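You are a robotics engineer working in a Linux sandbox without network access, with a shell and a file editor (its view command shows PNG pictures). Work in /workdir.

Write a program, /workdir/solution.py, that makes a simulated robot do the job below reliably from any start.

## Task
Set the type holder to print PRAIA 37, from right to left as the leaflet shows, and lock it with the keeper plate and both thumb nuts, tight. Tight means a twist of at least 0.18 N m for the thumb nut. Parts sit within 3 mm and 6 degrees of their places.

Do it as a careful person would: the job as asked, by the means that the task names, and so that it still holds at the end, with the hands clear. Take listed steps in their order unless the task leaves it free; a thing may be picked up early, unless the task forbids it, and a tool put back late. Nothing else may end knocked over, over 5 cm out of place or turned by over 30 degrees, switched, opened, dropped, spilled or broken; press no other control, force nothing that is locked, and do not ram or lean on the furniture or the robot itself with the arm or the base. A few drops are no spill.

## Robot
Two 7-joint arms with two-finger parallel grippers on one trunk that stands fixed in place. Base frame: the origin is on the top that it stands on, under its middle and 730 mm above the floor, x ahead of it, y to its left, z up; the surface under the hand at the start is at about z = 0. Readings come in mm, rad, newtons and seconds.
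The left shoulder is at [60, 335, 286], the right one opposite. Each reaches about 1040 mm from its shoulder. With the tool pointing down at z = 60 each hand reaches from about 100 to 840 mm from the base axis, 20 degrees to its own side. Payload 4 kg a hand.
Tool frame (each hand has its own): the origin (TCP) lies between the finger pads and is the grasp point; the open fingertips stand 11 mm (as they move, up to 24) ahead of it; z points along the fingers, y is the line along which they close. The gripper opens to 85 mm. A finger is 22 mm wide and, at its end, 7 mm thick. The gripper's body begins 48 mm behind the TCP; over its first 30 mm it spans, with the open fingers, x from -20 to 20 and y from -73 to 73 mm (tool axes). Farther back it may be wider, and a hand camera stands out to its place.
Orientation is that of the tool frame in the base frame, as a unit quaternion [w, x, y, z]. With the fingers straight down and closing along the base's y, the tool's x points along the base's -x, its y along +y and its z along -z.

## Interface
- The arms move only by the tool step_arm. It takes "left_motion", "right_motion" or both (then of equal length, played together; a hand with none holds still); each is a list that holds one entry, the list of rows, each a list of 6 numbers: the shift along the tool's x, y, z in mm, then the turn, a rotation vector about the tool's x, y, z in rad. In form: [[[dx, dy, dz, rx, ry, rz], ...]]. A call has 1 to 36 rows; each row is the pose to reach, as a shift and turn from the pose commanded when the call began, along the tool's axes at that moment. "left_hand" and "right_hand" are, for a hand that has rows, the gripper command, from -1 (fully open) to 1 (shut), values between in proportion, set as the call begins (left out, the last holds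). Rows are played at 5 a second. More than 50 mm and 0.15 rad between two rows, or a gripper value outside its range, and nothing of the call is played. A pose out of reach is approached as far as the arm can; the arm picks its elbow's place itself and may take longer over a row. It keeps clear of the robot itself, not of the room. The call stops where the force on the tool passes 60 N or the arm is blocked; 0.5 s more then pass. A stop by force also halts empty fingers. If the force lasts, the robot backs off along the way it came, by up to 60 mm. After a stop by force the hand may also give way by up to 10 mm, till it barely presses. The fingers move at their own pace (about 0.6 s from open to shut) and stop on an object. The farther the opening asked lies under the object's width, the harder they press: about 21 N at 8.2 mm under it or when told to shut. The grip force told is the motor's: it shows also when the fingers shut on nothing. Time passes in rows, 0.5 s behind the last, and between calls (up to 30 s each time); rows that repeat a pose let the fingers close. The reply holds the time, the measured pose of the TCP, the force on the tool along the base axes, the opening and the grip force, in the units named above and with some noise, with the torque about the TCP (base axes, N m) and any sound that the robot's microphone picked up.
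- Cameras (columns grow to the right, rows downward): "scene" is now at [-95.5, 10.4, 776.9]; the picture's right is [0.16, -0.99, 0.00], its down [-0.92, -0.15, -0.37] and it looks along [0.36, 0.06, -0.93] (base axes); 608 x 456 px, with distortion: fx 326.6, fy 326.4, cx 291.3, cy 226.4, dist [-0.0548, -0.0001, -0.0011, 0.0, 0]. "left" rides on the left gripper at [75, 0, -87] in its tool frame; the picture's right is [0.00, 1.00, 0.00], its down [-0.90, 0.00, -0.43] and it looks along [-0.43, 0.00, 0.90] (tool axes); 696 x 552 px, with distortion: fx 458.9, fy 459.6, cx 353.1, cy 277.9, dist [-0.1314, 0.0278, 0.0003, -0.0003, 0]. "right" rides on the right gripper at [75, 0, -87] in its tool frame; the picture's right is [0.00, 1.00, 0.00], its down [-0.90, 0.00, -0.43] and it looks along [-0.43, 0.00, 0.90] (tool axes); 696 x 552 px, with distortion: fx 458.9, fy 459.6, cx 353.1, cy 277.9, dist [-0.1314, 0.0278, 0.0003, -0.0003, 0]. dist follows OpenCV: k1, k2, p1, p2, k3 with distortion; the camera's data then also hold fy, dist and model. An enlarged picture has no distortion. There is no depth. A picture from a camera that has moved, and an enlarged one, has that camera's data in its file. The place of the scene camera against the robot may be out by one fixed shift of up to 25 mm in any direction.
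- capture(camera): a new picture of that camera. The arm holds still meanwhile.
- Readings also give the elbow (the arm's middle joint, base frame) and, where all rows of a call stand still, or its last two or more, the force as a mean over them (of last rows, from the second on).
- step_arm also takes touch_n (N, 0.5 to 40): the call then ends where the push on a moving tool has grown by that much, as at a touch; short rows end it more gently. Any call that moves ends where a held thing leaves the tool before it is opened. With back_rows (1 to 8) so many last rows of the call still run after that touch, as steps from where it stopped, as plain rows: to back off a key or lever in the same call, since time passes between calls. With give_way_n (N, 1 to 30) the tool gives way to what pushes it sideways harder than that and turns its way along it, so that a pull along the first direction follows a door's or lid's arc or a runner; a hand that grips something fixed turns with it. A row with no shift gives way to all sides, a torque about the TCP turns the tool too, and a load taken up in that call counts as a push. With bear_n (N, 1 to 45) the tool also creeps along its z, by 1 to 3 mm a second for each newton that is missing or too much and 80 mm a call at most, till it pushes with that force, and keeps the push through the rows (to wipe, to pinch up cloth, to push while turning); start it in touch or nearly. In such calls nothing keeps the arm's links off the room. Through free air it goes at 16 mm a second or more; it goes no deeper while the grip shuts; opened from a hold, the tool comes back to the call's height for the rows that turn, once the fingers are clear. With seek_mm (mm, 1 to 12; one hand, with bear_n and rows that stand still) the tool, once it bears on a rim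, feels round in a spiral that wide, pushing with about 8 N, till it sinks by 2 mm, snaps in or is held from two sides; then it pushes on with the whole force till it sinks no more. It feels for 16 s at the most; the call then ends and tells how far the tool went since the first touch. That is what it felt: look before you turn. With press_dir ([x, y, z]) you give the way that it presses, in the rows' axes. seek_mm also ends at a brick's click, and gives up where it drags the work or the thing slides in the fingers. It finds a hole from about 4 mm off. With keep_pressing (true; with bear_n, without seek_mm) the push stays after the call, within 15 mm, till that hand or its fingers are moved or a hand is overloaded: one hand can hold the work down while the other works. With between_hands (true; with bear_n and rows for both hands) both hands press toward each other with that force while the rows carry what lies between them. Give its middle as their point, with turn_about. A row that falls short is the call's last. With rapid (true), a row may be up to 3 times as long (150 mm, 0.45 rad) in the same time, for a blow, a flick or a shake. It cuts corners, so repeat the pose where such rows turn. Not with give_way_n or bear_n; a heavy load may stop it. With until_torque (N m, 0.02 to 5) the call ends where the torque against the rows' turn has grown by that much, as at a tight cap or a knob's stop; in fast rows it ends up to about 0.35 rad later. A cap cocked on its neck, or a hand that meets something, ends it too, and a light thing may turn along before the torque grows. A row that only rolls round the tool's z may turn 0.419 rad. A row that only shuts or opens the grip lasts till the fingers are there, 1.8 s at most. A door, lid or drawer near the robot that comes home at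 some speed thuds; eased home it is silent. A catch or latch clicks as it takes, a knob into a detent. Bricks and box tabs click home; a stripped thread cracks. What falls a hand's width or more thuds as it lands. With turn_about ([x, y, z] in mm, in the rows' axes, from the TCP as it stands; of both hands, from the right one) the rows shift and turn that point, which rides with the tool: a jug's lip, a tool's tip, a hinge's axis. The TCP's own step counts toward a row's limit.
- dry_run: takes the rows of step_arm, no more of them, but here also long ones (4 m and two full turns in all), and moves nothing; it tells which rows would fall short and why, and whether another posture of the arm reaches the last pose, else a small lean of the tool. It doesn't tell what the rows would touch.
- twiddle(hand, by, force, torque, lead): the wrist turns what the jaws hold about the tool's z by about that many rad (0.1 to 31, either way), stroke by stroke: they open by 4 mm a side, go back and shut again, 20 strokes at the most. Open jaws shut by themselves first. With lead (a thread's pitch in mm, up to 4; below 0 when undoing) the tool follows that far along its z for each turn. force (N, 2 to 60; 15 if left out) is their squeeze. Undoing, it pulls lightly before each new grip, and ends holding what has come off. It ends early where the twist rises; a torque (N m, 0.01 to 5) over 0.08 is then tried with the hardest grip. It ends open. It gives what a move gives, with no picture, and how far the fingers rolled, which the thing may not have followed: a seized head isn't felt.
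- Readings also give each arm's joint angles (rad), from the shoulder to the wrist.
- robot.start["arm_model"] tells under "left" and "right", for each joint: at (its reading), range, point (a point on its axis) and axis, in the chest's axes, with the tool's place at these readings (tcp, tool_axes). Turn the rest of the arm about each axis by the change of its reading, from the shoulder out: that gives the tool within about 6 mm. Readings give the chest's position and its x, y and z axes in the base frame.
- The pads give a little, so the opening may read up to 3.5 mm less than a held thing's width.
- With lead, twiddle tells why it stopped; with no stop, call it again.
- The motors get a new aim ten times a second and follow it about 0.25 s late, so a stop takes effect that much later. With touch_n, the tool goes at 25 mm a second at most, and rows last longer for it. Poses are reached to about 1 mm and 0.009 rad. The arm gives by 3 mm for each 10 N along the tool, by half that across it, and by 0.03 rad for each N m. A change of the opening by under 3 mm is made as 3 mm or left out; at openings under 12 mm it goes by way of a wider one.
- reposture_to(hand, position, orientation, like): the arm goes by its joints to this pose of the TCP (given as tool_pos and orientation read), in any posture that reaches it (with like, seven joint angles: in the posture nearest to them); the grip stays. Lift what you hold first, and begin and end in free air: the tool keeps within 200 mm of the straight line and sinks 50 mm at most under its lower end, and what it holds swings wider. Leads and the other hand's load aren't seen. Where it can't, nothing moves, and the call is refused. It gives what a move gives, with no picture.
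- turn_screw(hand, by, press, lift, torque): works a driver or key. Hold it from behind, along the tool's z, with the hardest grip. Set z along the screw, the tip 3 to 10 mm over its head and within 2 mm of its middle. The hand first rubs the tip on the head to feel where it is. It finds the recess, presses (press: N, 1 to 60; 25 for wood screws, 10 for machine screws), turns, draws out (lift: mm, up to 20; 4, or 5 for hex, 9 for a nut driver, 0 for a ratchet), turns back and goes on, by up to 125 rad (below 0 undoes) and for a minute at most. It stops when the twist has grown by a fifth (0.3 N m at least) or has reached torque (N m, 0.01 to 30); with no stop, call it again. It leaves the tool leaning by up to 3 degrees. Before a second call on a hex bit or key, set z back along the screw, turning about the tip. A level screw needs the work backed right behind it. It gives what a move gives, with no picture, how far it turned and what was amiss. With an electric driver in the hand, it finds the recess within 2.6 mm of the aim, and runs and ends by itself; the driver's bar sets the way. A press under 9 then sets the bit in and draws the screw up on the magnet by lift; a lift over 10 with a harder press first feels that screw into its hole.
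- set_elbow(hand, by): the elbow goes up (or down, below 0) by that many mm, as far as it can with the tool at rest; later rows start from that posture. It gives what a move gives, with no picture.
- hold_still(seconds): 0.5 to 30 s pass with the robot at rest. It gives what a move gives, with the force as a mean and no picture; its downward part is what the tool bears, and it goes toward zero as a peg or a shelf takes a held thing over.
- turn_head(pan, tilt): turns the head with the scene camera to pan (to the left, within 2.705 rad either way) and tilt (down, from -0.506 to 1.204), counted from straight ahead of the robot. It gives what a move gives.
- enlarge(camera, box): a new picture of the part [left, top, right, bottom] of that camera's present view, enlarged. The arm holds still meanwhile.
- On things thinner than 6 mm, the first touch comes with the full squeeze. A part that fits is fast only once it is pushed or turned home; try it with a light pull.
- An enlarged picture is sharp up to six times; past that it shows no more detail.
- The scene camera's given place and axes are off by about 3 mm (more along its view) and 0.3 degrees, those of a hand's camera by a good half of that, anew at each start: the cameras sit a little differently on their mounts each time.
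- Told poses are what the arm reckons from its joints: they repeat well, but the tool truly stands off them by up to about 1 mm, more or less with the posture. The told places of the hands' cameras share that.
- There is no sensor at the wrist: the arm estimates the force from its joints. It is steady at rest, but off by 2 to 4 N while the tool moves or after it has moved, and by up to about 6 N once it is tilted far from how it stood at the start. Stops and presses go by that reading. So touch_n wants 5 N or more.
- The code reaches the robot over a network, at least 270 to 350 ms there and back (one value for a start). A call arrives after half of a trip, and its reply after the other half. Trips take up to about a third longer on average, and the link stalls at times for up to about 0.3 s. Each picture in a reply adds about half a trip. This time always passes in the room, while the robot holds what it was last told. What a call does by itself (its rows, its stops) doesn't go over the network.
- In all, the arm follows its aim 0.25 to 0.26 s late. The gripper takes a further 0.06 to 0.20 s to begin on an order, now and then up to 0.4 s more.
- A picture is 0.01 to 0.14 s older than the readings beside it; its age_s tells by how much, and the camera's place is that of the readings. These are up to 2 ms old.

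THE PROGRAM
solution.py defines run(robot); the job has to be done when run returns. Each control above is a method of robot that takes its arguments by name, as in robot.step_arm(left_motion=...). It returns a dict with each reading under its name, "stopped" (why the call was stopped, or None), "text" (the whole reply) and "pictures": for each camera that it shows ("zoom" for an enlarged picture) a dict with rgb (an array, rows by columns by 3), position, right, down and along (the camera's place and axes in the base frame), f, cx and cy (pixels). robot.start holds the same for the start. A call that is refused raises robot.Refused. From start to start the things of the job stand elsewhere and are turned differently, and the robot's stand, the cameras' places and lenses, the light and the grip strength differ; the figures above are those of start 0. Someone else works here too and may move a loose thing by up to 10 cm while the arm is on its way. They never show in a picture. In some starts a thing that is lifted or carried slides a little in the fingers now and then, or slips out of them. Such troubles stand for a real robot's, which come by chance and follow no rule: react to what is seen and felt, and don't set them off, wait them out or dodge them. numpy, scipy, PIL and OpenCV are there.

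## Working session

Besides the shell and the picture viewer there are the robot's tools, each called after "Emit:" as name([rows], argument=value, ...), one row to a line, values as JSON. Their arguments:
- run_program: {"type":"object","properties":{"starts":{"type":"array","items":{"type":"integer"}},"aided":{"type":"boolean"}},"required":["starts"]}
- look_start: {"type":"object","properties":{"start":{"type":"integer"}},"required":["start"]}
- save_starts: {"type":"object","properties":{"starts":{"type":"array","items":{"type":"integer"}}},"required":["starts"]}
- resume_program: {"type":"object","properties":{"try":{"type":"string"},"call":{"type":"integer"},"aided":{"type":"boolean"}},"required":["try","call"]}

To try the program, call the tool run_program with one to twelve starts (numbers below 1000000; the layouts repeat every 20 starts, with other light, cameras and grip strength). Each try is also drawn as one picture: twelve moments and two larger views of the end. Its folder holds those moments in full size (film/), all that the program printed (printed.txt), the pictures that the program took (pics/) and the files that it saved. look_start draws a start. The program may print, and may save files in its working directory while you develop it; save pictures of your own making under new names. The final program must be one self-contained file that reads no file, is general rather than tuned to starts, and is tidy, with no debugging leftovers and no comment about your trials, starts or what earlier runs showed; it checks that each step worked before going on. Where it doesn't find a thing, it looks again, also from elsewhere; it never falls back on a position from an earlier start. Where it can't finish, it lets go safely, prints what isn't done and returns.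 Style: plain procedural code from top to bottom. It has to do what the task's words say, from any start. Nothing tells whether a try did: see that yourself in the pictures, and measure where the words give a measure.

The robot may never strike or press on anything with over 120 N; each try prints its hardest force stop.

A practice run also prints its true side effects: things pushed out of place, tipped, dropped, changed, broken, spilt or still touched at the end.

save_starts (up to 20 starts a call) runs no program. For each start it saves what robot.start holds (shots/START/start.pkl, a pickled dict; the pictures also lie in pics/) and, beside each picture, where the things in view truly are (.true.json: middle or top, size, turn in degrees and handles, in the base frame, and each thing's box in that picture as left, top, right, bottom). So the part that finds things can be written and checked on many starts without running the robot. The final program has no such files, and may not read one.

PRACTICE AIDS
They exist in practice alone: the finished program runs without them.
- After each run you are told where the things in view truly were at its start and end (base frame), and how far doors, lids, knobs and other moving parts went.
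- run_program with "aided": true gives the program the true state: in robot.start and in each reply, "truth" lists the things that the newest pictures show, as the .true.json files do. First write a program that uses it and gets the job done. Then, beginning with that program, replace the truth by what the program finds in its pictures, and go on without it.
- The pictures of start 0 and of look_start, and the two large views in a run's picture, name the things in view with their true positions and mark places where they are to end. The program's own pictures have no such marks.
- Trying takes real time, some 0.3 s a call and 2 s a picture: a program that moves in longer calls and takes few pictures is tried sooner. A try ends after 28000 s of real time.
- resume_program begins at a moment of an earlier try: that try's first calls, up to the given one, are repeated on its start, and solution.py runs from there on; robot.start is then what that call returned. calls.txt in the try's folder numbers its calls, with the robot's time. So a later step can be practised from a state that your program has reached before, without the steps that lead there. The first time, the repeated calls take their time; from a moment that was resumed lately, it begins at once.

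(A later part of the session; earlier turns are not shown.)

```bash
cd /workdir/dev; wc -l src/*; cat src/1_parts.py src/2_vision.py
```

```text
  164 src/1_parts.py
  315 src/2_vision.py
  155 src/3_motion.py
  202 src/4_survey.py
  200 src/5_grasp.py
  224 src/6_job.py
   34 src/dbg.py
 1294 total
"""Set the type holder to PRAIA 37 and lock it with the keeper plate and both thumb nuts.

The head camera maps the table. The hand cameras, calibrated on the holder, measure each part
before it is gripped, again in the fingers and once more in its place.
Lengths are in mm and angles in rad; poses are 4 x 4 matrices in the base frame.
"""
from functools import cache, lru_cache
from itertools import product

import cv2
import numpy as np
from numpy.linalg import inv, norm
from scipy.optimize import least_squares
from scipy.spatial import cKDTree
from scipy.spatial.transform import Rotation

# ---------------------------------------------------------------------------------------------
# The parts. Each has its origin under its middle. The holder's x runs to the right as seen from
# its front and its y toward the handle; a slug's y points to the top of its mirrored glyph.
# ---------------------------------------------------------------------------------------------

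POCKETS = (("PRAIA", -20.95, 60.65), ("37", -60.65, -29.45))  # text, left end, right end
HOLDER_X, HOLDER_Y, HOLDER_TOP = 105.0, 34.0, 22.0
POCKET_Y, POCKET_FLOOR = 13.35, 14.0
STUD_X, STUD_TOP, THREAD, PITCH = 84.0, 46.0, 6.0, 1.0
PLATE_X, PLATE_Y, PLATE_TOP = 99.0, 21.0, 8.0
WINDOW_X, WINDOW_Y = 61.4, 10.55
NUT_RADIUS, NUT_LOBE, NUT_COLLAR, NUT_TOP = 13.4, 0.6, 4.0, 16.0
FOOT_Y, FOOT_TOP, BODY_Y, FACE_TOP, GLYPH_TOP = 13.0, 7.9, 10.0, 24.4, 25.6
BEVEL_WIDTH, BEVEL_HEIGHT, STROKE = 0.8, 1.2, 2.62
WIDTHS = {"P": 15.0, "R": 16.5, "A": 18.0, "I": 12.0, "3": 15.8, "7": 14.2, "4": 17.0, "L": 13.5}
GLYPHS = {
    "P": [[(4.9, -7.25), (4.9, 7.25), (-1.96, 7.25), (-4.9, 5.36), (-4.9, 1.16), (-1.96, -0.73),
           (4.9, -0.73)]],
    "R": [[(5.65, -7.25), (5.65, 7.25), (-1.7, 7.25), (-4.75, 5.36), (-4.75, 1.74), (-1.7, 0),
           (5.65, 0)], [(0, 0), (-5.65, -7.25)]],
    "A": [[(-6.4, -7.25), (0, 7.25), (6.4, -7.25)], [(-4.4, -2.9), (4.4, -2.9)]],
    "I": [[(-3.4, 7.25), (3.4, 7.25)], [(0, 7.25), (0, -7.25)], [(-3.4, -7.25), (3.4, -7.25)]],
    "3": [[(5.3, 5.5), (2.65, 7.25), (-2.12, 7.25), (-4.77, 5.22), (-4.77, 2.32), (-2.12, 0.44),
           (1.6, 0.44)],
          [(-2.12, 0.44), (-5.3, -1.74), (-5.3, -5.22), (-2.33, -7.25), (2.65, -7.25), (5.3, -5.5)]],
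    "7": [[(4.5, 7.25), (-4.5, 7.25), (1.8, -7.25)]],
    "4": [[(-2.9, -7.25), (-2.9, 7.25), (5.9, -2.9), (-5.9, -2.9)]],
    "L": [[(4.15, 7.25), (4.15, -7.25), (-4.15, -7.25)]],
}
LEAFLET_SLOPE = 1.4  # the leaflets stand behind the work and lean back
FIRM_TWIST, LEAST_TWIST = 0.28, 0.21  # N m; the job asks for at least 0.18

# ---------------------------------------------------------------------------------------------
# The robot
# ---------------------------------------------------------------------------------------------

SIDES = {"left": 1, "right": -1}
SHOULDER = np.array([60.0, 330.0, 286.0])
UPPER_ARM, FOREARM, TOOL_LENGTH = 421.0, 314.0, 310.0
WRIST_REACH = (252.0, 715.0)  # from the shoulder
ROLL_OFFSET, ROLL_LIMIT, WRIST_BEND = 0.5, 2.7, 1.85
TRAVEL_ROOM = 16.0
UP = np.array([0.0, 0.0, 1.0])
ANY = np.zeros(3)
DOWN = np.diag([1.0, -1.0, -1.0, 1.0])


# ---------------------------------------------------------------------------------------------
# Geometry
# ---------------------------------------------------------------------------------------------

def rigid(position, rotvec):
    pose = np.eye(4)
    pose[:3, :3] = cv2.Rodrigues(np.array(rotvec, float))[0]
    pose[:3, 3] = position
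    return pose


def frame(x=0.0, y=0.0, z=0.0, yaw=0.0):
    return rigid((x, y, z), (0, 0, yaw))


def rotvec_of(pose):
    return Rotation.from_matrix(pose[:3, :3]).as_rotvec()


def yaw_of(pose):
    return np.arctan2(pose[1, 0], pose[0, 0])


def tilt_of(pose):
    return np.arccos(np.clip(pose[2, 2], -1, 1))


def levelled(pose):
    return frame(*pose[:3, 3], yaw_of(pose))


def wrap(angle, period=2 * np.pi):
    return (angle + period / 2) % period - period / 2


def apply(pose, points):
    return np.asarray(points, float) @ pose[:3, :3].T + pose[:3, 3]


def apart(a, b):
    return norm(a[:2, 3] - b[:2, 3])


def fill(boxes, step):
    """Points that fill the boxes, each given by its low and high corner."""
    grids = [np.meshgrid(*(np.linspace(a, b, int(np.ceil(abs(b - a) / step)) + 1)
                           for a, b in zip(low, high))) for low, high in boxes]
    return np.vstack([np.stack(grid, -1).reshape(-1, 3) for grid in grids])


def boxes_of(name):
    """Boxes that enclose a part."""
    if name == "holder":
        return [((-HOLDER_X, -HOLDER_Y, 0), (HOLDER_X, HOLDER_Y, HOLDER_TOP)),
                ((-9, HOLDER_Y, 0), (9, 125, 21)),
                *(((x - 3, -3, HOLDER_TOP), (x + 3, 3, STUD_TOP)) for x in (-STUD_X, STUD_X))]
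    if name == "plate":
        return [((-PLATE_X, -PLATE_Y, 0), (PLATE_X, PLATE_Y, PLATE_TOP))]
    if name == "nut":
        return [((-x, -y, 0), (x, y, NUT_TOP)) for x, y in ((13.5, 5), (10, 10), (5, 13.5))]
    x = WIDTHS[name] / 2
    return [((-x, -BODY_Y, 0), (x, BODY_Y, GLYPH_TOP)), ((-x, -FOOT_Y, 0), (x, FOOT_Y, FOOT_TOP))]


@cache
def points_of(name):
    return fill(boxes_of(name), 4.0)


def twins(name):
    """The turns after which a part looks the same."""
    count = {"I": 2, "plate": 2, "nut": 10}.get(name, 1)
    return [frame(yaw=2 * np.pi * k / count) for k in range(count)]


def nearest_twin(name, pose, other):
    return max((pose @ twin for twin in twins(name)), key=lambda twin: twin[:3, 0] @ other[:3, 0])


def fingertip(opening):
    """How far the fingertips stand ahead of the TCP."""
    return np.sqrt(57.15 ** 2 - (opening / 2 - 5) ** 2) - 32.5


def finger_boxes(opening):
    """Boxes in the tool frame that enclose the fingers, from the tips to the knuckles."""
    y, tip = opening / 2, fingertip(opening)
    boxes = [((-11, y, tip - 14), (11, y + 8, tip)), ((-12, y, tip - 36), (12, y + 15, tip - 14)),
             ((-18, y, tip - 56), (18, y + 30, tip - 36))]
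    return boxes + [((a[0], -b[1], a[2]), (b[0], -a[1], b[2])) for a, b in boxes]


@cache
def hand_points(opening):
    """Points in the tool frame over the fingers, the gripper's body, the camera and the wrist."""
    body = [((-20, -66, -78), (20, 66, -40)), ((-38, -42, -145), (38, 42, -78)),
            ((55, -22, -115), (98, 22, -78)), ((-46, -46, -330), (46, 46, -145)),
            ((46, -48, -190), (80, 48, -140))]
    return np.vstack([fill(finger_boxes(opening), 8.0), fill(body, 30.0)])


# ---------------------------------------------------------------------------------------------
# Edge models. A row holds a point on an edge, the edge's direction, the normals of two faces that
# must be turned to the camera, and whether the picture is known to get brighter past the first.
# ---------------------------------------------------------------------------------------------

def edge(a, b, face, other=ANY, contrast=0, count=10, trim=0.08):
    along = np.linspace(trim, 1 - trim, count)[:, None]
    rest = np.r_[(b - a) / norm(b - a), face, other, contrast]
    return np.c_[a + (b - a) * along, np.tile(rest, (count, 1))]


def ring(centre, radius, contrast, count, lobe=0.0):
    t = np.arange(count) * 2 * np.pi / count + np.array([[0], [1e-4]])
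    r = radius + lobe * np.cos(10 * t)
    here, ahead = np.stack([r * np.cos(t), r * np.sin(t), 0 * t], -1) + centre
    tangent = (ahead - here) / norm(ahead - here, axis=1)[:, None]
    return np.c_[here, tangent, np.tile(np.r_[UP, ANY, contrast], (count, 1))]


def sides(x0, x1, y, z):
    """Start, end and outward normal of each side of a level rectangle."""
    corners = np.array([[x0, -y, z], [x1, -y, z], [x1, y, z], [x0, y, z]], float)
    return [(a, b, np.cross(b - a, UP) / norm(b - a))
            for a, b in zip(corners, np.roll(corners, -1, 0))]


def strokes(name):
    return [(np.r_[a, 0.0], np.r_[b, 0.0]) for line in GLYPHS[name] for a, b in zip(line, line[1:])]


def glyph_distance(name, points):
    """How far points lie outside the glyph, seen from above."""
    flat = points * [1, 1, 0]
    nearest = [a + np.clip((flat - a) @ (b - a) / norm(b - a) ** 2, 0, 1)[:, None] * (b - a)
               for a, b in strokes(name)]
    return norm(flat - nearest, axis=2).min(0) - STROKE / 2


@cache
def glyph_edges(name):
    """The glyph's far edges; its near walls and their mirror images in the brass are too vague."""
    rows = []
    for a, b in strokes(name) + [stroke[::-1] for stroke in strokes(name)]:
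        out = np.cross(b - a, UP) / norm(b - a)
        offset = out * STROKE / 2 + UP * GLYPH_TOP
        rows.append(edge(a + offset, b + offset, UP, 0.1 * UP - out, 1, int(1.3 * norm(b - a)) + 2))
    rows = np.vstack(rows)
    return rows[glyph_distance(name, rows[:, :3] + 0.5 * np.cross(rows[:, 3:6], UP)) > 0.49]


@cache
def edges_of(name):
    if name == "holder":
        rows = [edge(a, b, UP, count=int(norm(b - a) / 4), trim=6 / norm(b - a))
                for a, b, _ in sides(-HOLDER_X, HOLDER_X, HOLDER_Y, HOLDER_TOP)]
        rows += [edge(a, b, UP, -out, 1, 16) for _, left, right in POCKETS
                 for a, b, out in sides(left, right, POCKET_Y, HOLDER_TOP)]
        rows += [ring((x, 0, STUD_TOP), 2.0, 0, 14) for x in (-STUD_X, STUD_X)]
    elif name == "plate":
        rows = [edge(a, b, UP, count=int(norm(b - a) / 5) + 12, trim=6 / norm(b - a))
                for a, b, _ in sides(-PLATE_X, PLATE_X, PLATE_Y, PLATE_TOP)]
        rows += [edge(a, b, UP, count=24) for a, b, _ in sides(-WINDOW_X, WINDOW_X, WINDOW_Y, PLATE_TOP)]
        rows += [ring((x, 0, PLATE_TOP), 3.42, 1, 20) for x in (-STUD_X, STUD_X)]
    elif name == "nut":
        rows = [ring((0, 0, NUT_TOP), 3.35, 1, 40), ring((0, 0, NUT_TOP), NUT_RADIUS, 0, 120, NUT_LOBE)]
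    else:
        x, shoulder = WIDTHS[name] / 2, FACE_TOP - BEVEL_HEIGHT
        rows = [glyph_edges(name)]
        rows += [edge(a, b, UP, out + 0.2 * UP) for a, b, out
                 in sides(BEVEL_WIDTH - x, x - BEVEL_WIDTH, BODY_Y - BEVEL_WIDTH, FACE_TOP)]
        for a, b, out in sides(-x, x, BODY_Y, shoulder):
            drop = UP * (shoulder - FOOT_TOP)
            rows += [edge(a, b, UP, out + 0.3 * UP), edge(a - drop, a, out, count=8),
                     edge(b - drop, b, out, np.cross(out, UP), count=8)]
        for a, b, out in sides(-x, x, FOOT_Y, 0):
            rows.append(edge(a + UP * BEVEL_HEIGHT, b + UP * BEVEL_HEIGHT, out, count=16))
            if abs(out[1]) > 0.5:
                rows.append(edge(a + UP * FOOT_TOP, b + UP * FOOT_TOP, UP))
    return np.vstack(rows)


# ---------------------------------------------------------------------------------------------
# Pictures
# ---------------------------------------------------------------------------------------------

def picture(w, camera, raw):
    """A picture with its camera's corrected pose and, for a hand camera, the tool's pose."""
    axes = np.c_[raw["right"], raw["down"], raw["along"]]
    told = rigid(raw["position"], rotvec_of(axes))
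    pic = {"camera": camera, "told": told, "pose": told @ w["correction"][camera],
           "rgb": cv2.GaussianBlur(np.asarray(raw["rgb"], np.float32), (0, 0), 0.8),
           "f": np.array([raw["f"], raw.get("fy", raw["f"])]), "c": np.array([raw["cx"], raw["cy"]]),
           "dist": raw.get("dist", np.zeros(5)), "covers": []}
    if camera in SIDES:
        w["mounts"][camera].append(inv(tool_pose(w, camera)) @ told)
        mount = np.mean(w["mounts"][camera], 0)
        pic["tool"] = told @ inv(rigid(mount[:3, 3], rotvec_of(mount)))
        boxes = finger_boxes(w["now"][camera + "_opening"]) + [((-20, -75, -140), (20, 75, -32))]
        pic["covers"] = [(pic["tool"], box) for box in boxes]
    return pic


def capture(w, camera):
    return picture(w, camera, w["robot"].capture(camera=camera)["pictures"][camera])


def enlarge(w, pic, point, radius):
    """An enlarged picture of what lies within radius of a point, from where pic was taken."""
    size = np.array(pic["rgb"].shape[1::-1])
    half = np.clip(radius * pic["f"][0] / norm(point - pic["pose"][:3, 3]) / size[1], 0.08, 0.45) * size
    middle = np.clip(project(pic, [point])[0], half, size - half)
    box = [int(v) for v in np.r_[middle - half, middle + half]]
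    return picture(w, pic["camera"], w["robot"].enlarge(camera=pic["camera"], box=box)["pictures"]["zoom"])


def project(pic, points):
    local = apply(inv(pic["pose"]), points)
    x, y = np.clip(local[:, :2] / np.maximum(local[:, 2:], 1.0), -1.5, 1.5).T
    k1, k2, p1, p2, k3 = pic["dist"]
    r2 = x * x + y * y
    gain = 1 + r2 * (k1 + r2 * (k2 + r2 * k3))
    return np.c_[x * gain + 2 * p1 * x * y + p2 * (r2 + 2 * x * x),
                 y * gain + 2 * p2 * x * y + p1 * (r2 + 2 * y * y)] * pic["f"] + pic["c"]


def in_view(pic, points, margin=4):
    pixels = project(pic, points)
    return ((pixels > margin) & (pixels < np.array(pic["rgb"].shape[1::-1]) - margin)).all(1)


def sample(image, pixels):
    return cv2.remap(image, pixels.astype(np.float32), None, cv2.INTER_LINEAR,
                     borderMode=cv2.BORDER_REPLICATE)


def disc(radius):
    return cv2.getStructuringElement(cv2.MORPH_ELLIPSE, (2 * radius + 1,) * 2)


def plane_grid(half_x, half_y, cell):
    x, y = np.meshgrid(*(np.arange(-int(h / cell), int(h / cell) + 1) * cell for h in (half_x, half_y)))
    return np.stack([x, y, 0 * x], -1)


def rectify(pic, plane, half, cell):
    """The picture laid out on the xy plane of a pose: columns along its x, rows along its y."""
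    grid = plane_grid(half, half, cell)
    blur = 0.4 * cell * pic["f"][0] / norm(plane[:3, 3] - pic["pose"][:3, 3])
    pixels = project(pic, apply(plane, grid.reshape(-1, 3))).reshape(*grid.shape[:2], 2)
    return sample(cv2.GaussianBlur(pic["rgb"], (0, 0), blur), pixels)


def tones(rgb):
    """Brightness, redness and yellowness, on a log scale so that the light only shifts them."""
    r, g, b = np.moveaxis(np.log(rgb + 8), -1, 0)
    return np.stack([(r + g) / 2, r - g, (r + g) / 2 - b], -1)


def table_tone(pic):
    """The tones of the table, which is the greenest of the large bright areas in view."""
    values = tones(pic["rgb"][::4, ::4]).reshape(-1, 3)
    values = values[values[:, 0] > np.percentile(values[:, 0], 80) - 0.6]
    return np.median(values[values[:, 1] < np.percentile(values[:, 1], 8) + 0.04], 0)


# ---------------------------------------------------------------------------------------------
# Finding a part: a template search in the plane of its top, then a fit of its edges
# ---------------------------------------------------------------------------------------------

def search_plan(name):
    """Height of the plane that is searched, its cell size and the turns that are tried."""
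    height, cell, period, step = {"holder": (HOLDER_TOP - 2, 2.5, 360, 3), "plate": (PLATE_TOP, 2.0, 180, 2),
                                  "nut": (NUT_TOP, 0.5, 36, 4)}.get(name, (FACE_TOP + 0.6, 0.4, 360, 5))
    return height, cell, np.radians(np.arange(-period / 2, period / 2, step))


@lru_cache(64)
def template(name, slant=(0, 0)):
    """A part's top in the searched plane. A nut's dark wall shows beside it as the view slants."""
    half = {"holder": (115, 130), "plate": (107, 29), "nut": (17, 17)}.get(name) or (WIDTHS[name] / 2, 9.7)
    grid = plane_grid(*half, search_plan(name)[1])
    x, y = np.abs(grid[..., 0]), grid[..., 1]
    if name == "holder":
        handle = (x < 9) & (y > 50) & (y < 125)
        layers = [(x < HOLDER_X) & (abs(y) < HOLDER_Y) | handle, 2.0 * handle]
    elif name == "plate":
        solid = (x < PLATE_X) & (abs(y) < PLATE_Y) & ((x > WINDOW_X) | (abs(y) > WINDOW_Y))
        layers = [solid & (np.hypot(x - STUD_X, y) > 3.4)]
    elif name == "nut":
        cuts = [grid[..., 0] + 1j * y - depth * complex(*slant) for depth in np.linspace(0, NUT_TOP - NUT_COLLAR, 5)]
        outside = np.abs(cuts) > NUT_RADIUS + NUT_LOBE * np.cos(10 * np.angle(cuts))
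        layers = [outside.all(0) + 1.5 * (np.hypot(x, y) > 3.35)]
    else:
        layers = [np.clip(glyph_distance(name, grid.reshape(-1, 3)).reshape(x.shape) * 2.5 + 0.2, 0, 1)]
    return cv2.GaussianBlur(np.dstack(layers).astype(np.float32), (0, 0), 0.7)


def layers_for(name, pic, view):
    """What in a rectified view is compared with the part's template."""
    if name not in ("holder", "plate"):
        return np.log(view[..., 0] + 20)
    bright, red, yellow = np.moveaxis(tones(view) - table_tone(pic), -1, 0)
    foreign = np.clip((red - 0.02) / 0.05, 0, 1)
    if name == "holder":
        return np.dstack([foreign, 2 * np.clip((red - 0.4) / 0.3, 0, 1)])
    return foreign * np.clip((bright + 0.45) / 0.3, 0, 1) * np.clip((0.2 - yellow) / 0.15, 0, 1)


def search(pic, names, guess, radius, turns=None):
    """The best template match near the guess for each name, as (score, name, pose), best first."""
    height, cell, all_turns = search_plan(names[0])
    margin = int(radius / cell)
    half = radius * 1.42 + max(norm(template(name).shape[:2]) for name in names) * cell / 2 + 2 * cell
    view = layers_for(names[0], pic, rectify(pic, guess @ frame(z=height), half, cell))
    view = (view + np.random.default_rng(0).normal(0, 0.02, view.shape)).astype(np.float32)
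    mid = view.shape[0] // 2
    best = {name: (-1.0, name, guess) for name in names}
    for turn in all_turns if turns is None else turns:
        turned = cv2.warpAffine(view, cv2.getRotationMatrix2D((mid, mid), np.degrees(turn), 1), view.shape[:2])
        eye = apply(inv(guess @ frame(z=height, yaw=turn)), pic["pose"][:3, 3])
        for name in names:
            wanted = template(name, tuple(eye[:2] / eye[2])) if name == "nut" else template(name)
            rows, cols = np.array(wanted.shape[:2]) // 2 + margin
            window = turned[mid - rows:mid + rows + 1, mid - cols:mid + cols + 1]
            _, score, _, at = cv2.minMaxLoc(cv2.matchTemplate(window, wanted, cv2.TM_CCOEFF_NORMED))
            if score > best[name][0]:
                best[name] = score, name, guess @ frame(yaw=turn) @ frame(*(np.array(at) - margin) * cell)
    return sorted(best.values(), key=lambda found: -found[0])


def behind(points, eye, box, grow):
    """Which points a box hides from the eye."""
    rays = eye - points + 1e-9
    a, b = (np.array(box[0]) - grow - points) / rays, (np.array(box[1]) + grow - points) / rays
    return np.maximum(np.minimum(a, b).max(1), 0) < np.minimum(np.maximum(a, b).min(1), 1)


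def visible_edges(pic, name, rows, pose, covers):
    eye = apply(inv(pose), pic["pose"][:3, 3])
    rays = (eye - rows[:, :3]) / norm(eye - rows[:, :3], axis=1)[:, None]
    keep = ((rays * rows[:, 6:9]).sum(1) > 0.03) & ((rays * rows[:, 9:12]).sum(1) >= 0)
    keep &= in_view(pic, apply(pose, rows[:, :3]))
    if name in GLYPHS:
        low, high = boxes_of(name)[0]
        keep &= ~behind(rows[:, :3], eye, (low, (*high[:2], FACE_TOP - BEVEL_HEIGHT)), -0.1)
    for place, box in pic["covers"] + list(covers):
        local = inv(place) @ pose
        keep &= ~behind(apply(local, rows[:, :3]), apply(local, eye), box, 0.3)
    return rows[keep]


def edge_offsets(pic, pixels, normals, contrast, reach):
    """How far along its normal the strongest edge lies from each pixel, and how strong it is."""
    steps = np.arange(-np.ceil(reach) - 1, np.ceil(reach) + 1.1, 0.5)
    lines = pixels[:, None] + normals[:, None] * steps[:, None]
    profile = sum(sample(pic["rgb"], lines + normals[:, None, ::-1] * [s, -s]) for s in (-1.5, 0, 1.5)) / 3
    slope = profile[:, 2:] - profile[:, :-2]
    size = np.where(contrast[:, None], 1.5 * np.maximum(slope[..., 0], 0), norm(slope, axis=2))
    before, here, after, steps = size[:, :-2], size[:, 1:-1], size[:, 2:], steps[2:-2]
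    peaks = np.where((here >= before) & (here > after), here, 0)
    at = np.arange(len(pixels)), np.argmax(np.sqrt(peaks) * np.exp(-0.5 * (steps / reach) ** 2), 1)
    between = (before[at] - after[at]) / (before[at] - 2 * here[at] + after[at] - 1e-6)
    return steps[at[1]] + 0.25 * np.clip(between, -1, 1), peaks[at]


def fit_edges(pic, name, guess, spread, reach, covers=()):
    """Fit a part's edges to a picture; gives the pose and the share of the edges that was found.

    spread is how far the guess may be out in x, y, z and about them; reach how far edges are sought.
    """
    pivot = guess @ frame(z=search_plan(name)[0])

    def moved(change):
        return pivot @ rigid(change[:3], change[3:]) @ inv(pivot) @ guess

    scale = pic["f"][0] / norm(pivot[:3, 3] - pic["pose"][:3, 3])
    prior, change = np.diag(1 / np.square(spread)), np.zeros(6)
    for turn, pixel_reach in enumerate(np.geomspace(max(reach * scale, 2.5), 2.0, 12)):
        pose = moved(change)
        rows = glyph_edges(name) if name in GLYPHS and turn < 5 else edges_of(name)
        rows = visible_edges(pic, name, rows, pose, covers)
        if len(rows) < 25:
            return guess, 0.0
        pixels = project(pic, apply(pose, rows[:, :3]))
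        tangents = project(pic, apply(pose, rows[:, :3] + 0.01 * rows[:, 3:6])) - pixels
        normals = tangents[:, ::-1] * [-1, 1] / (norm(tangents, axis=1)[:, None] + 1e-12)
        offsets, strength = edge_offsets(pic, pixels, normals, rows[:, 12], pixel_reach)
        weights = np.minimum(strength / 10, 1) ** 2 / (1 + (offsets / (0.45 * pixel_reach)) ** 2) ** 2
        weights *= (2 / pixel_reach) ** 3
        slopes = np.array([((project(pic, apply(moved(change + step), rows[:, :3])) - pixels) * normals).sum(1)
                           for step in 1e-5 * np.eye(6)]) / 1e-5
        change += np.linalg.solve((slopes * weights) @ slopes.T + prior,
                                  slopes @ (weights * offsets) - prior @ change)
    return moved(change), np.mean((abs(offsets) < 0.8) & (strength > 3))


def best_fit(pic, name, guess, spread, reach, covers=()):
    """Fit the edges, and again from a little to each side in case the fit was caught by a shadow."""
    best = fit_edges(pic, name, guess, spread, reach, covers)
    for shift in ((1, 0), (-1, 0), (0, 1), (0, -1)):
        if 0.3 < best[1] < 0.93:
            other = fit_edges(pic, name, best[0] @ frame(*shift), spread, 1.0, covers)
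            best = other if other[1] > best[1] + 0.03 else best
    return best


def measure(pic, name, guess, radius, spread, turns=None, covers=()):
    """The pose of a part that lies within radius of the guess, or None where it isn't there."""
    rivals = tuple(GLYPHS) if name in GLYPHS and turns is None else (name,)
    score, found, pose = search(pic, rivals, guess, radius, turns)[0]
    pose, share = best_fit(pic, found, pose, spread, 2 * search_plan(name)[1], covers)
    log(f"   measure {name}: {found} score {score:.2f} share {share:.2f} {show(pose)} from guess {show(inv(guess) @ pose)}")  #DBG
    return nearest_twin(name, pose, guess) if found == name and score > 0.5 and share > 0.55 else None
```

```bash
cd /workdir/dev; cat src/3_motion.py src/4_survey.py src/dbg.py; cat build.sh resume.sh ed.py
```

```text
# ---------------------------------------------------------------------------------------------
# Moving the arms
# ---------------------------------------------------------------------------------------------

def tool_pose(w, hand):
    turn = Rotation.from_quat(np.roll(w["now"][hand + "_orientation"], -1))
    return rigid(w["now"][hand + "_tool_pos"], turn.as_rotvec())


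def between(a, b, share):
    change = inv(a) @ b
    return a @ rigid(share * change[:3, 3], share * rotvec_of(change))


def rows_to(w, hand, poses):
    changes = [inv(w["aim"][hand]) @ pose for pose in poses]
    return {hand + "_motion": [[np.r_[change[:3, 3], rotvec_of(change)].tolist() for change in changes]]}


def play(w, hand, poses, opening=None, **options):
    """Play poses as rows; true if they were played to the end."""
    if opening is not None:
        options[hand + "_hand"] = float(1 - opening / 42.5)
    for rows in np.array_split(np.array(poses), -(-len(poses) // 36)):
        reply = w["robot"].step_arm(**rows_to(w, hand, rows), **options)
        w["now"].update(reply)
        log_move(w, hand, rows, options, reply)  #DBG
        if reply["stopped"] or norm(tool_pose(w, hand)[:3, 3] - rows[-1][:3, 3]) > 15:
            w["aim"][hand] = tool_pose(w, hand)
            return False
        w["aim"][hand] = rows[-1]
    return True


def move(w, hand, waypoints, pace=40.0, opening=None, free=True, **options):
    """Go through waypoints at up to pace mm a row, easing in and out.

    After a move in free air the measured pose corrects the record of the commanded one.
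    """
    path = [w["aim"][hand], *waypoints]
    changes = [inv(a) @ b for a, b in zip(path, path[1:])]
    marks = np.cumsum([0] + [max(norm(c[:3, 3]) / pace, norm(rotvec_of(c)) / 0.14, 1e-6) for c in changes])
    count = int(np.ceil(marks[-1] + min(marks[-1], 2)))
    speeds = np.minimum(np.minimum(np.arange(1, count + 1), np.arange(count, 0, -1)), 3)
    places = np.interp(np.cumsum(speeds) / speeds.sum() * marks[-1], marks, np.arange(len(path)))
    legs = np.minimum(places.astype(int), len(changes) - 1)
    poses = [between(path[leg], path[leg + 1], place - leg) for leg, place in zip(legs, places)]
    arrived = play(w, hand, poses, opening, **options)
    if arrived and free:
        w["aim"][hand] = between(w["aim"][hand], tool_pose(w, hand), 0.5)
    return arrived


def set_jaws(w, hand, opening):
    play(w, hand, [w["aim"][hand]] * 2, opening)


def rise(w, hand, height):
    move(w, hand, [frame(z=height) @ w["aim"][hand]], pace=15)


def polar(hand, tool):
    """A tool pose as bearing and distance of the wrist from the shoulder, height, roll and lean."""
    wrist = tool[:3, 3] - TOOL_LENGTH * tool[:3, 2] - SHOULDER * [1, SIDES[hand], 1]
    bearing = np.arctan2(wrist[1], wrist[0])
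    heading = np.arctan2(tool[1, 0] + tool[0, 1], tool[0, 0] - tool[1, 1])
    lean = rotvec_of(tool @ inv(frame(yaw=heading) @ DOWN))
    roll = wrap(SIDES[hand] * (bearing - heading) - ROLL_OFFSET)
    return np.array([bearing, norm(wrist[:2]), tool[2, 3], roll, lean[0], lean[1]])


def from_polar(hand, values):
    bearing, distance, height, roll, *lean = values
    tool = rigid(ANY, (*lean, 0)) @ frame(yaw=bearing - SIDES[hand] * (roll + ROLL_OFFSET)) @ DOWN
    wrist = SHOULDER[:2] * [1, SIDES[hand]] + distance * np.array([np.cos(bearing), np.sin(bearing)])
    tool[:3, 3] = *(wrist + TOOL_LENGTH * tool[:2, 2]), height
    return tool


def strain(hand, tool):
    """How awkward a pose is for an arm: about 0 at ease, 1 near a limit, infinite out of reach."""
    bearing, distance, height, roll, _, _ = polar(hand, tool)
    lift = height - TOOL_LENGTH * tool[2, 2] - SHOULDER[2]
    span = np.hypot(distance, lift)
    if not (WRIST_REACH[0] < distance and span < WRIST_REACH[1] and abs(roll) < ROLL_LIMIT and abs(bearing) < 1.7):
        return np.inf
    dip = np.arccos((span ** 2 + FOREARM ** 2 - UPPER_ARM ** 2) / (2 * span * FOREARM)) - np.arctan2(lift, distance)
    forearm = [np.cos(dip) * np.cos(bearing), np.cos(dip) * np.sin(bearing), -np.sin(dip)]
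    if tool[:3, 2] @ forearm < np.cos(WRIST_BEND):
        return np.inf
    stretch = (2 * span - sum(WRIST_REACH)) / np.ptp(WRIST_REACH)
    return (roll / ROLL_LIMIT) ** 6 + stretch ** 8 + (bearing / 1.6) ** 10


def obstacles(w, but=None):
    """A search tree of points in everything that stands on the table."""
    things = [apply(t["pose"], points_of(t["name"])) for t in w["things"] if t is not but and t["state"] != "held"]
    return cKDTree(np.vstack(things + [w["clutter"]]))


def clearance(tree, points, enough):
    return min(tree.query(points, distance_upper_bound=enough)[0].min(), enough)


def route(w, hand, target):
    """Waypoints round the shoulder to the target, as low as they stay well clear of things."""
    start, end = polar(hand, w["aim"][hand]), polar(hand, target)
    joint = w["now"][hand + "_joint angles"][6]
    start[3] = joint + wrap(start[3] - joint)
    load = [apply(t["in_hand"], fill(boxes_of(t["name"]), 12.0)) for t in w["things"] if t["state"] == "held"]
    body = np.vstack([hand_points(round(w["now"][hand + "_opening"], -1)), *load])
    tree, options = obstacles(w), []
    for lift, timing in product((0, 20, 45, 80, 130, 190), (1, 3, 1 / 3)):
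        waypoints = []
        for share in np.linspace(0, 1, 25):
            roll_share = share ** timing if timing >= 1 else 1 - (1 - share) ** (1 / timing)
            values = start + (end - start) * [share, share, share, roll_share, share, share]
            values[2] = max(values[2], min(start[2], end[2]) + lift)
            waypoints.append(from_polar(hand, values))
        points = np.vstack([apply(pose, body) for pose in waypoints])
        room = min(clearance(tree, points, TRAVEL_ROOM), points[:, 2].min())
        options.append((room - 0.02 * lift, waypoints + [target]))
        if room >= TRAVEL_ROOM:
            break
    return max(options, key=lambda option: option[0])[1]


def can_reach(w, hand, waypoints):
    reply = w["robot"].dry_run(**rows_to(w, hand, waypoints))
    if "would fall short" in reply["text"]: log("   dry run:", reply["text"])  #DBG
    return "would fall short" not in reply["text"]


def park(w, hand):
    """Swing an arm out to its side, clear of the other arm and of the head camera's view."""
    if hand in w["working"]:
        target = from_polar(hand, (SIDES[hand] * 1.5, 310, 260, 0, 0, 0))
        if not move(w, hand, route(w, hand, target), 48):
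            rise(w, hand, 60)
            move(w, hand, route(w, hand, target), 48)
        w["working"].discard(hand)


def take_turn(w, hand):
    for other in w["working"] - {hand}:
        park(w, other)
    w["working"].add(hand)


def travel(w, hand, target, opening=None):
    take_turn(w, hand)
    loaded = any(thing["state"] == "held" for thing in w["things"])
    return move(w, hand, route(w, hand, target), 26 if loaded else 45, opening)


# ---------------------------------------------------------------------------------------------
# Mapping the table and calibrating the cameras
# ---------------------------------------------------------------------------------------------

FROM_AFAR = (6, 6, 1.5, 0.004, 0.004, 0.1)
STANDING = (3, 3, 0.7, 0.004, 0.004, 0.1)
UNCALIBRATED = (8, 8, 15, 0.008, 0.008, 0.1)
JUST_SEEN = (0.2, 0.2, 0.2, 0.002, 0.002, 0.002)
ON_STUD = (1, 1, 1.5, 0.01, 0.01, 0.1)
IN_FINGERS = (1.5, 1.5, 1.5, 0.06, 0.06, 0.06)


def outline(mask, pic, points):
    cv2.fillConvexPoly(mask, cv2.convexHull(np.round(project(pic, points)).astype(np.int32)), 1)


def regions(mask, smallest):
    """The connected parts of a mask that have at least so many cells, largest first."""
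    _, labels, stats, _ = cv2.connectedComponentsWithStats(mask.astype(np.uint8))
    return [labels == k for k in 1 + np.argsort(-stats[1:, 4]) if stats[k, 4] >= smallest]


def convex(mask):
    hull = cv2.convexHull(cv2.findNonZero(mask.astype(np.uint8)))
    return cv2.fillConvexPoly(np.zeros(mask.shape, np.uint8), hull, 1) > 0


def bare_table(pic):
    bright, red, yellow = np.moveaxis(tones(pic["rgb"]) - table_tone(pic), -1, 0)
    return (abs(red + 0.02) < 0.075) & (abs(yellow) < 0.25) & (bright > -0.7)


def robot_points():
    """The robot's fixed parts: the camera post with its foot and the two arm bases."""
    angles = np.linspace(0, 2 * np.pi, 32, endpoint=False)
    columns = [(0, 0, 60, 12), (0, 0, 34, 400)] + [(SHOULDER[0], s * SHOULDER[1], 50, 340) for s in (1, -1)]
    return np.array([(x + r * np.cos(a), y + r * np.sin(a), z)
                     for x, y, r, top in columns for a in angles for z in np.arange(top, 0, -10)])


def mask_of(things, pic):
    mask = np.zeros(pic["rgb"].shape[:2], np.uint8)
    for thing in things:
        for box in boxes_of(thing["name"]):
            outline(mask, pic, apply(thing["pose"], fill([box], 500)))
    return mask


def map_clutter(w, pic):
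    """Points round everything else on the table, as high as its outline in the picture allows."""
    known = mask_of(w["things"], pic)
    ball = fill([((-1, -1, -1), (1, 1, 1))], 0.7)
    ball *= 68 / norm(ball, axis=1)[:, None]
    links = [(ANY, 200 * UP)]
    for hand, side in SIDES.items():
        joints = [SHOULDER * [1, side, 0], SHOULDER * [1, side, 1], SHOULDER * [1, side, 1] + [0, 40 * side, 210]]
        links += [(joints[0], joints[1]), (joints[1], joints[2])]
    for a, b in links:
        outline(known, pic, np.vstack([a + ball, b + ball]))
    table = bare_table(pic)
    other = convex(regions(table, 1)[0]) & ~table & (cv2.dilate(known, disc(3)) == 0)
    other = cv2.morphologyEx(other.astype(np.uint8), cv2.MORPH_OPEN, disc(4))
    paper = other & (tones(pic["rgb"])[..., 0] > table_tone(pic)[0] - 0.15)

    cell = 8.0
    grid = plane_grid(360, 760, cell) + [400, 0, 0]

    def seen(mask, z):
        pixels = project(pic, grid.reshape(-1, 3) + z * UP).reshape(*grid.shape[:2], 2)
        return sample(mask.astype(np.float32), pixels) > 0.5

    tallest = np.zeros(grid.shape[:2])
    for region in regions(seen(other, 0), 1):
        tallest[region] = min(2 * cell * cv2.distanceTransform(region.astype(np.uint8), cv2.DIST_L2, 3).max(), 170)
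    for leaflet in map(convex, regions(seen(paper, 0), 400)):
        tallest[leaflet] = LEAFLET_SLOPE * cell * np.cumsum(leaflet, 1)[leaflet]
    points, standing = [robot_points()], tallest > 0
    for z in np.arange(0, 280, cell):
        standing &= seen(~table, z) & (tallest >= z)
        rim = standing & (cv2.erode(standing.astype(np.uint8), disc(2)) == 0) | standing & (tallest < z + cell)
        points.append(grid[rim] + z * UP)
    w["clutter"] = np.vstack(points)
    w["table"] = grid[seen(table, 0)]


def small_spots(w, pic):
    """Places where something of the size of a slug or a nut stands."""
    cell = 2.0
    grid = plane_grid(370, 620, cell) + [350, 0, 12]
    pixels = project(pic, grid.reshape(-1, 3)).reshape(*grid.shape[:2], 2)
    _, red, yellow = np.moveaxis(tones(sample(pic["rgb"], pixels)) - table_tone(pic), -1, 0)
    known = sample(mask_of(w["things"], pic), pixels)
    set_slugs = sample(mask_of([thing for thing in w["things"] if thing["name"] in GLYPHS], pic), pixels)
    off_table = (sample(regions(bare_table(pic), 1)[0].astype(np.float32), pixels) < 0.5).astype(np.uint8)
    large = cv2.dilate(cv2.morphologyEx(off_table, cv2.MORPH_OPEN, disc(11)) | known, disc(2))
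    near_table = cv2.erode(off_table, disc(12)) == 0
    brass = (yellow > 0.3) & (red < 0.55 * yellow + 0.1) & (cv2.dilate(set_slugs, disc(1)) == 0)
    mask = ((off_table > large) | brass).astype(np.float32)
    peaks = cv2.GaussianBlur(mask, (0, 0), 7 / cell) - cv2.GaussianBlur(mask, (0, 0), 22 / cell)
    peaks *= near_table | (known > 0)
    spots = []
    while peaks.max() > 0.3:
        row, column = np.unravel_index(peaks.argmax(), peaks.shape)
        spots.append(grid[row, column])
        cv2.circle(peaks, (int(column), int(row)), int(20 / cell), 0, -1)
    return spots


def shift_holder(w, pose):
    """Record where the holder stands; what is set in it goes along."""
    change = frame(*pose[:2, 3], 0, yaw_of(pose)) @ inv(w["holder"]["pose"])
    for thing in w["things"]:
        if thing["state"] == "set":
            thing["pose"] = change @ thing["pose"]


def correct_head_camera(w, change):
    told = w["head_view"]["told"]
    w["correction"]["scene"] = inv(told) @ change @ told @ w["correction"]["scene"]
    w["head_view"]["pose"] = told @ w["correction"]["scene"]


def survey(w):
    """With both arms aside, find the holder, the loose parts and the clutter; true if that worked."""
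    for hand in SIDES:
        park(w, hand)
    wide = w["head_view"] = capture(w, "scene")
    guess = search(wide, ("holder",), frame(320), 330)[0][2]
    pose = measure(enlarge(w, wide, guess[:3, 3], 150), "holder", guess, 15, UNCALIBRATED)
    if pose is None:
        return False
    correct_head_camera(w, frame(z=-pose[2, 3]))
    shift_holder(w, pose)
    w["things"] = [thing for thing in w["things"] if thing["state"] == "set"]
    if not any(thing["name"] == "plate" for thing in w["things"]):
        pose = measure(wide, "plate", frame(280), 420, FROM_AFAR)
        if pose is not None:
            w["things"].append({"name": "plate", "pose": frame(*pose[:2, 3], 0, yaw_of(pose)), "state": "loose"})
    close_ups = []
    for spot in small_spots(w, wide):
        if not any(in_view(pic, [spot], 50)[0] for pic in close_ups):
            close_ups.append(enlarge(w, wide, spot, 105))
        pic = min(close_ups, key=lambda p: abs(project(p, [spot]) / p["rgb"].shape[1::-1] - 0.5).max())
        matches = [search(pic, names, frame(*spot[:2]), 12)[0] for names in (tuple(GLYPHS), ("nut",))]
        score, name, pose = max(matches, key=lambda match: match[0])
        pose, share = fit_edges(pic, name, pose, FROM_AFAR, 1.0)
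        if share > 0.4 or score > 0.75: log(f"   spot {spot[:2].round()} {name} score {score:.2f} share {share:.2f} {show(pose)}")  #DBG
        if score > 0.7 and share > 0.5 and all(apart(pose, thing["pose"]) > 10 for thing in w["things"]):
            w["things"].append({"name": name, "pose": frame(*pose[:2, 3], 0, yaw_of(pose)), "state": "loose"})
    map_clutter(w, wide)
    log_map(w, wide)  #DBG
    return True


def overlook(hand, place, height, roll, back):
    """A tool pose from which the hand camera looks down on a place."""
    values = polar(hand, frame(*place[:2, 3], height) @ DOWN)
    values[3] = roll
    return from_polar(hand, values) @ frame(x=-back)


def set_covers(w, but=None):
    """The boxes of the parts in the holder, which hide some of its edges."""
    return [(t["pose"], box) for t in w["things"] if t["state"] == "set" and t is not but and t is not w["holder"]
            for box in boxes_of(t["name"])]


def calibrate(w, hand):
    """Find how a hand camera truly sits on its mount, from three views of the holder."""
    views = []
    for height, roll, back in ((170, 1.7, 45), (115, -0.2, 20), (125, -2.1, 20)):
        if not travel(w, hand, overlook(hand, w["holder"]["pose"], height, roll, back), 85):
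            return False
        pic = capture(w, hand)
        pose = measure(pic, "holder", w["holder"]["pose"], 45, UNCALIBRATED, covers=set_covers(w))
        if pose is None:
            return False
        views.append((pic["told"], inv(pic["pose"]) @ pose))
    corners = fill([((-70, -70, 20), (70, 70, 20))], 500)

    def misfit(v):
        wanted = apply(frame(v[6], v[7], 0, v[8]), corners)
        errors = [apply(told @ rigid(v[:3], v[3:6]) @ seen, corners) - wanted for told, seen in views]
        return np.r_[np.ravel(errors), 0.1 * v[:3], 80 * v[3:6]]

    fit = least_squares(misfit, np.r_[np.zeros(6), pose[:2, 3], yaw_of(pose)])
    log(f"   calibrated {hand}: {fit.x.round(4).tolist()} worst {abs(fit.fun[:-6]).max():.2f}")  #DBG
    if abs(fit.fun).max() > 1.5:
        return False
    holder = frame(*fit.x[6:8], 0, fit.x[8])
    if not w["calibrated"]:
        change = frame(*(holder - w["holder"]["pose"])[:2, 3])
        correct_head_camera(w, change)
        for thing in w["things"]:
            thing["pose"] = change @ thing["pose"]
        map_clutter(w, w["head_view"])
    shift_holder(w, holder)
    w["correction"][hand] = rigid(fit.x[:3], fit.x[3:6])
    w["calibrated"].add(hand)
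    return True


def show(T):
    r=np.degrees(rotvec_of(inv(frame(yaw=yaw_of(T)))@T))
    return f"[{T[0,3]:.2f} {T[1,3]:.2f} {T[2,3]:.2f} | {r[0]:.1f} {r[1]:.1f} {np.degrees(yaw_of(T)):.2f}]"
import pickle,base64,zlib
LOG=[]
def log(*a):
    s=' '.join(map(str,a)); LOG.append(s)
    if __name__=='__main__' or 'loadraw' in globals(): print(s)
    else: open('log.txt','a').write(s+'\n')
RESUME=None
def checkpoint(w):
    d={k:v for k,v in w.items() if k not in('robot','now','head_view')}
    if 'head_view' in w: d['head_view']={**w['head_view'],'rgb':w['head_view']['rgb'].astype(np.uint8)}
    t=w['now']['clock']; log(f'== checkpoint {t}')
    open(f'ck_{t}.pkl','wb').write(zlib.compress(pickle.dumps(d)))
def restore(w):
    if RESUME is None: return w
    d=pickle.loads(zlib.decompress(base64.b64decode(RESUME)))
    if 'head_view' in d: d['head_view']['rgb']=d['head_view']['rgb'].astype(np.float32)
    return {**w,**d}
def summary(w):
    print('set',sum(t['state']=='set' for t in w['things'])-1,'picks',sum(l.startswith('pick') for l in LOG),'stops',[l[l.index('STOP')+5:][:28] for l in LOG if 'STOP' in l])
USUAL=('text','clock','pictures','truth','head pan, tilt','chest position','chest axes','stopped')
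def log_move(w,hand,rows,options,reply):
    extra={k:v for k,v in reply.items() if k not in USUAL and not k.startswith(('left_','right_')) and 'joints allow' not in k}
    err=(tool_pose(w,hand)-rows[-1])[:3,3]
    print(f"      > t{reply['clock']} {hand[0]} n{len(rows)} {[round(v,2) for v in options.values()]} at {reply[hand+'_tool_pos']} err {err.round(1).tolist()} F {reply[hand+'_wrist_force']} o {reply[hand+'_opening']} g {reply[hand+'_gripper_force']} j7 {reply[hand+'_joint angles'][6]}", ('STOP '+reply['stopped']) if reply['stopped'] else '', extra or '')
def log_map(w,pic):
    im=np.zeros((900,1500,3),np.uint8)
    P=np.vstack([w['clutter']]+[apply(t['pose'],points_of(t['name'])) for t in w['things']])
    for p in w['table']: cv2.circle(im,(int(750-p[1]),int(800-p[0])),1,(0,90,0),-1)
    for p in P[np.argsort(P[:,2])]: cv2.circle(im,(int(750-p[1]),int(800-p[0])),3,(255-min(255,int(p[2]*2)),120,min(255,int(p[2]*1.5))),-1)
    for t in w['things']: cv2.putText(im,t['name'],(int(765-t['pose'][1,3]),int(800-t['pose'][0,3])),0,0.7,(255,255,255),2)
    cv2.imwrite(f"map_{int(w['now']['clock'])}.png",im)
cd /workdir/dev
if [ "$1" = final ]; then cat src/[1-9]*.py | grep -v '#DBG' > ../solution.py; else cat src/[1-9]*.py src/dbg.py $1 > ../solution.py; fi
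python3 -c "import runpy;runpy.run_path('/workdir/solution.py')"
# usage: resume.sh RUN CLOCK
cd /workdir; bash dev/build.sh
python3 - "$@" <<'P'
import sys,base64
r,t=sys.argv[1:3]
open('solution.py','a').write('\nRESUME=%r\n'%base64.b64encode(open(f'runs/{r}/ck_{t}.pkl','rb').read()))
P
grep " $2 s" runs/$1/calls.txt
def sub(f,a,b):
    import glob
    p=glob.glob(f'/workdir/dev/src/{f}*.py')[0]; s=open(p).read()
    assert s.count(a)==1,(f,a,s.count(a))
    open(p,'w').write(s.replace(a,b))
def redef(f,name,new):
    import glob,re
    p=glob.glob(f'/workdir/dev/src/{f}*.py')[0]; s=open(p).read()
    a=s.index(f'def {name}(')
    m=re.search(r'\n\n\n(?=\S)',s[a:])
    b=a+m.end() if m else len(s)
    open(p,'w').write(s[:a]+(new.strip('\n')+'\n\n\n' if new else '')+s[b:])
```

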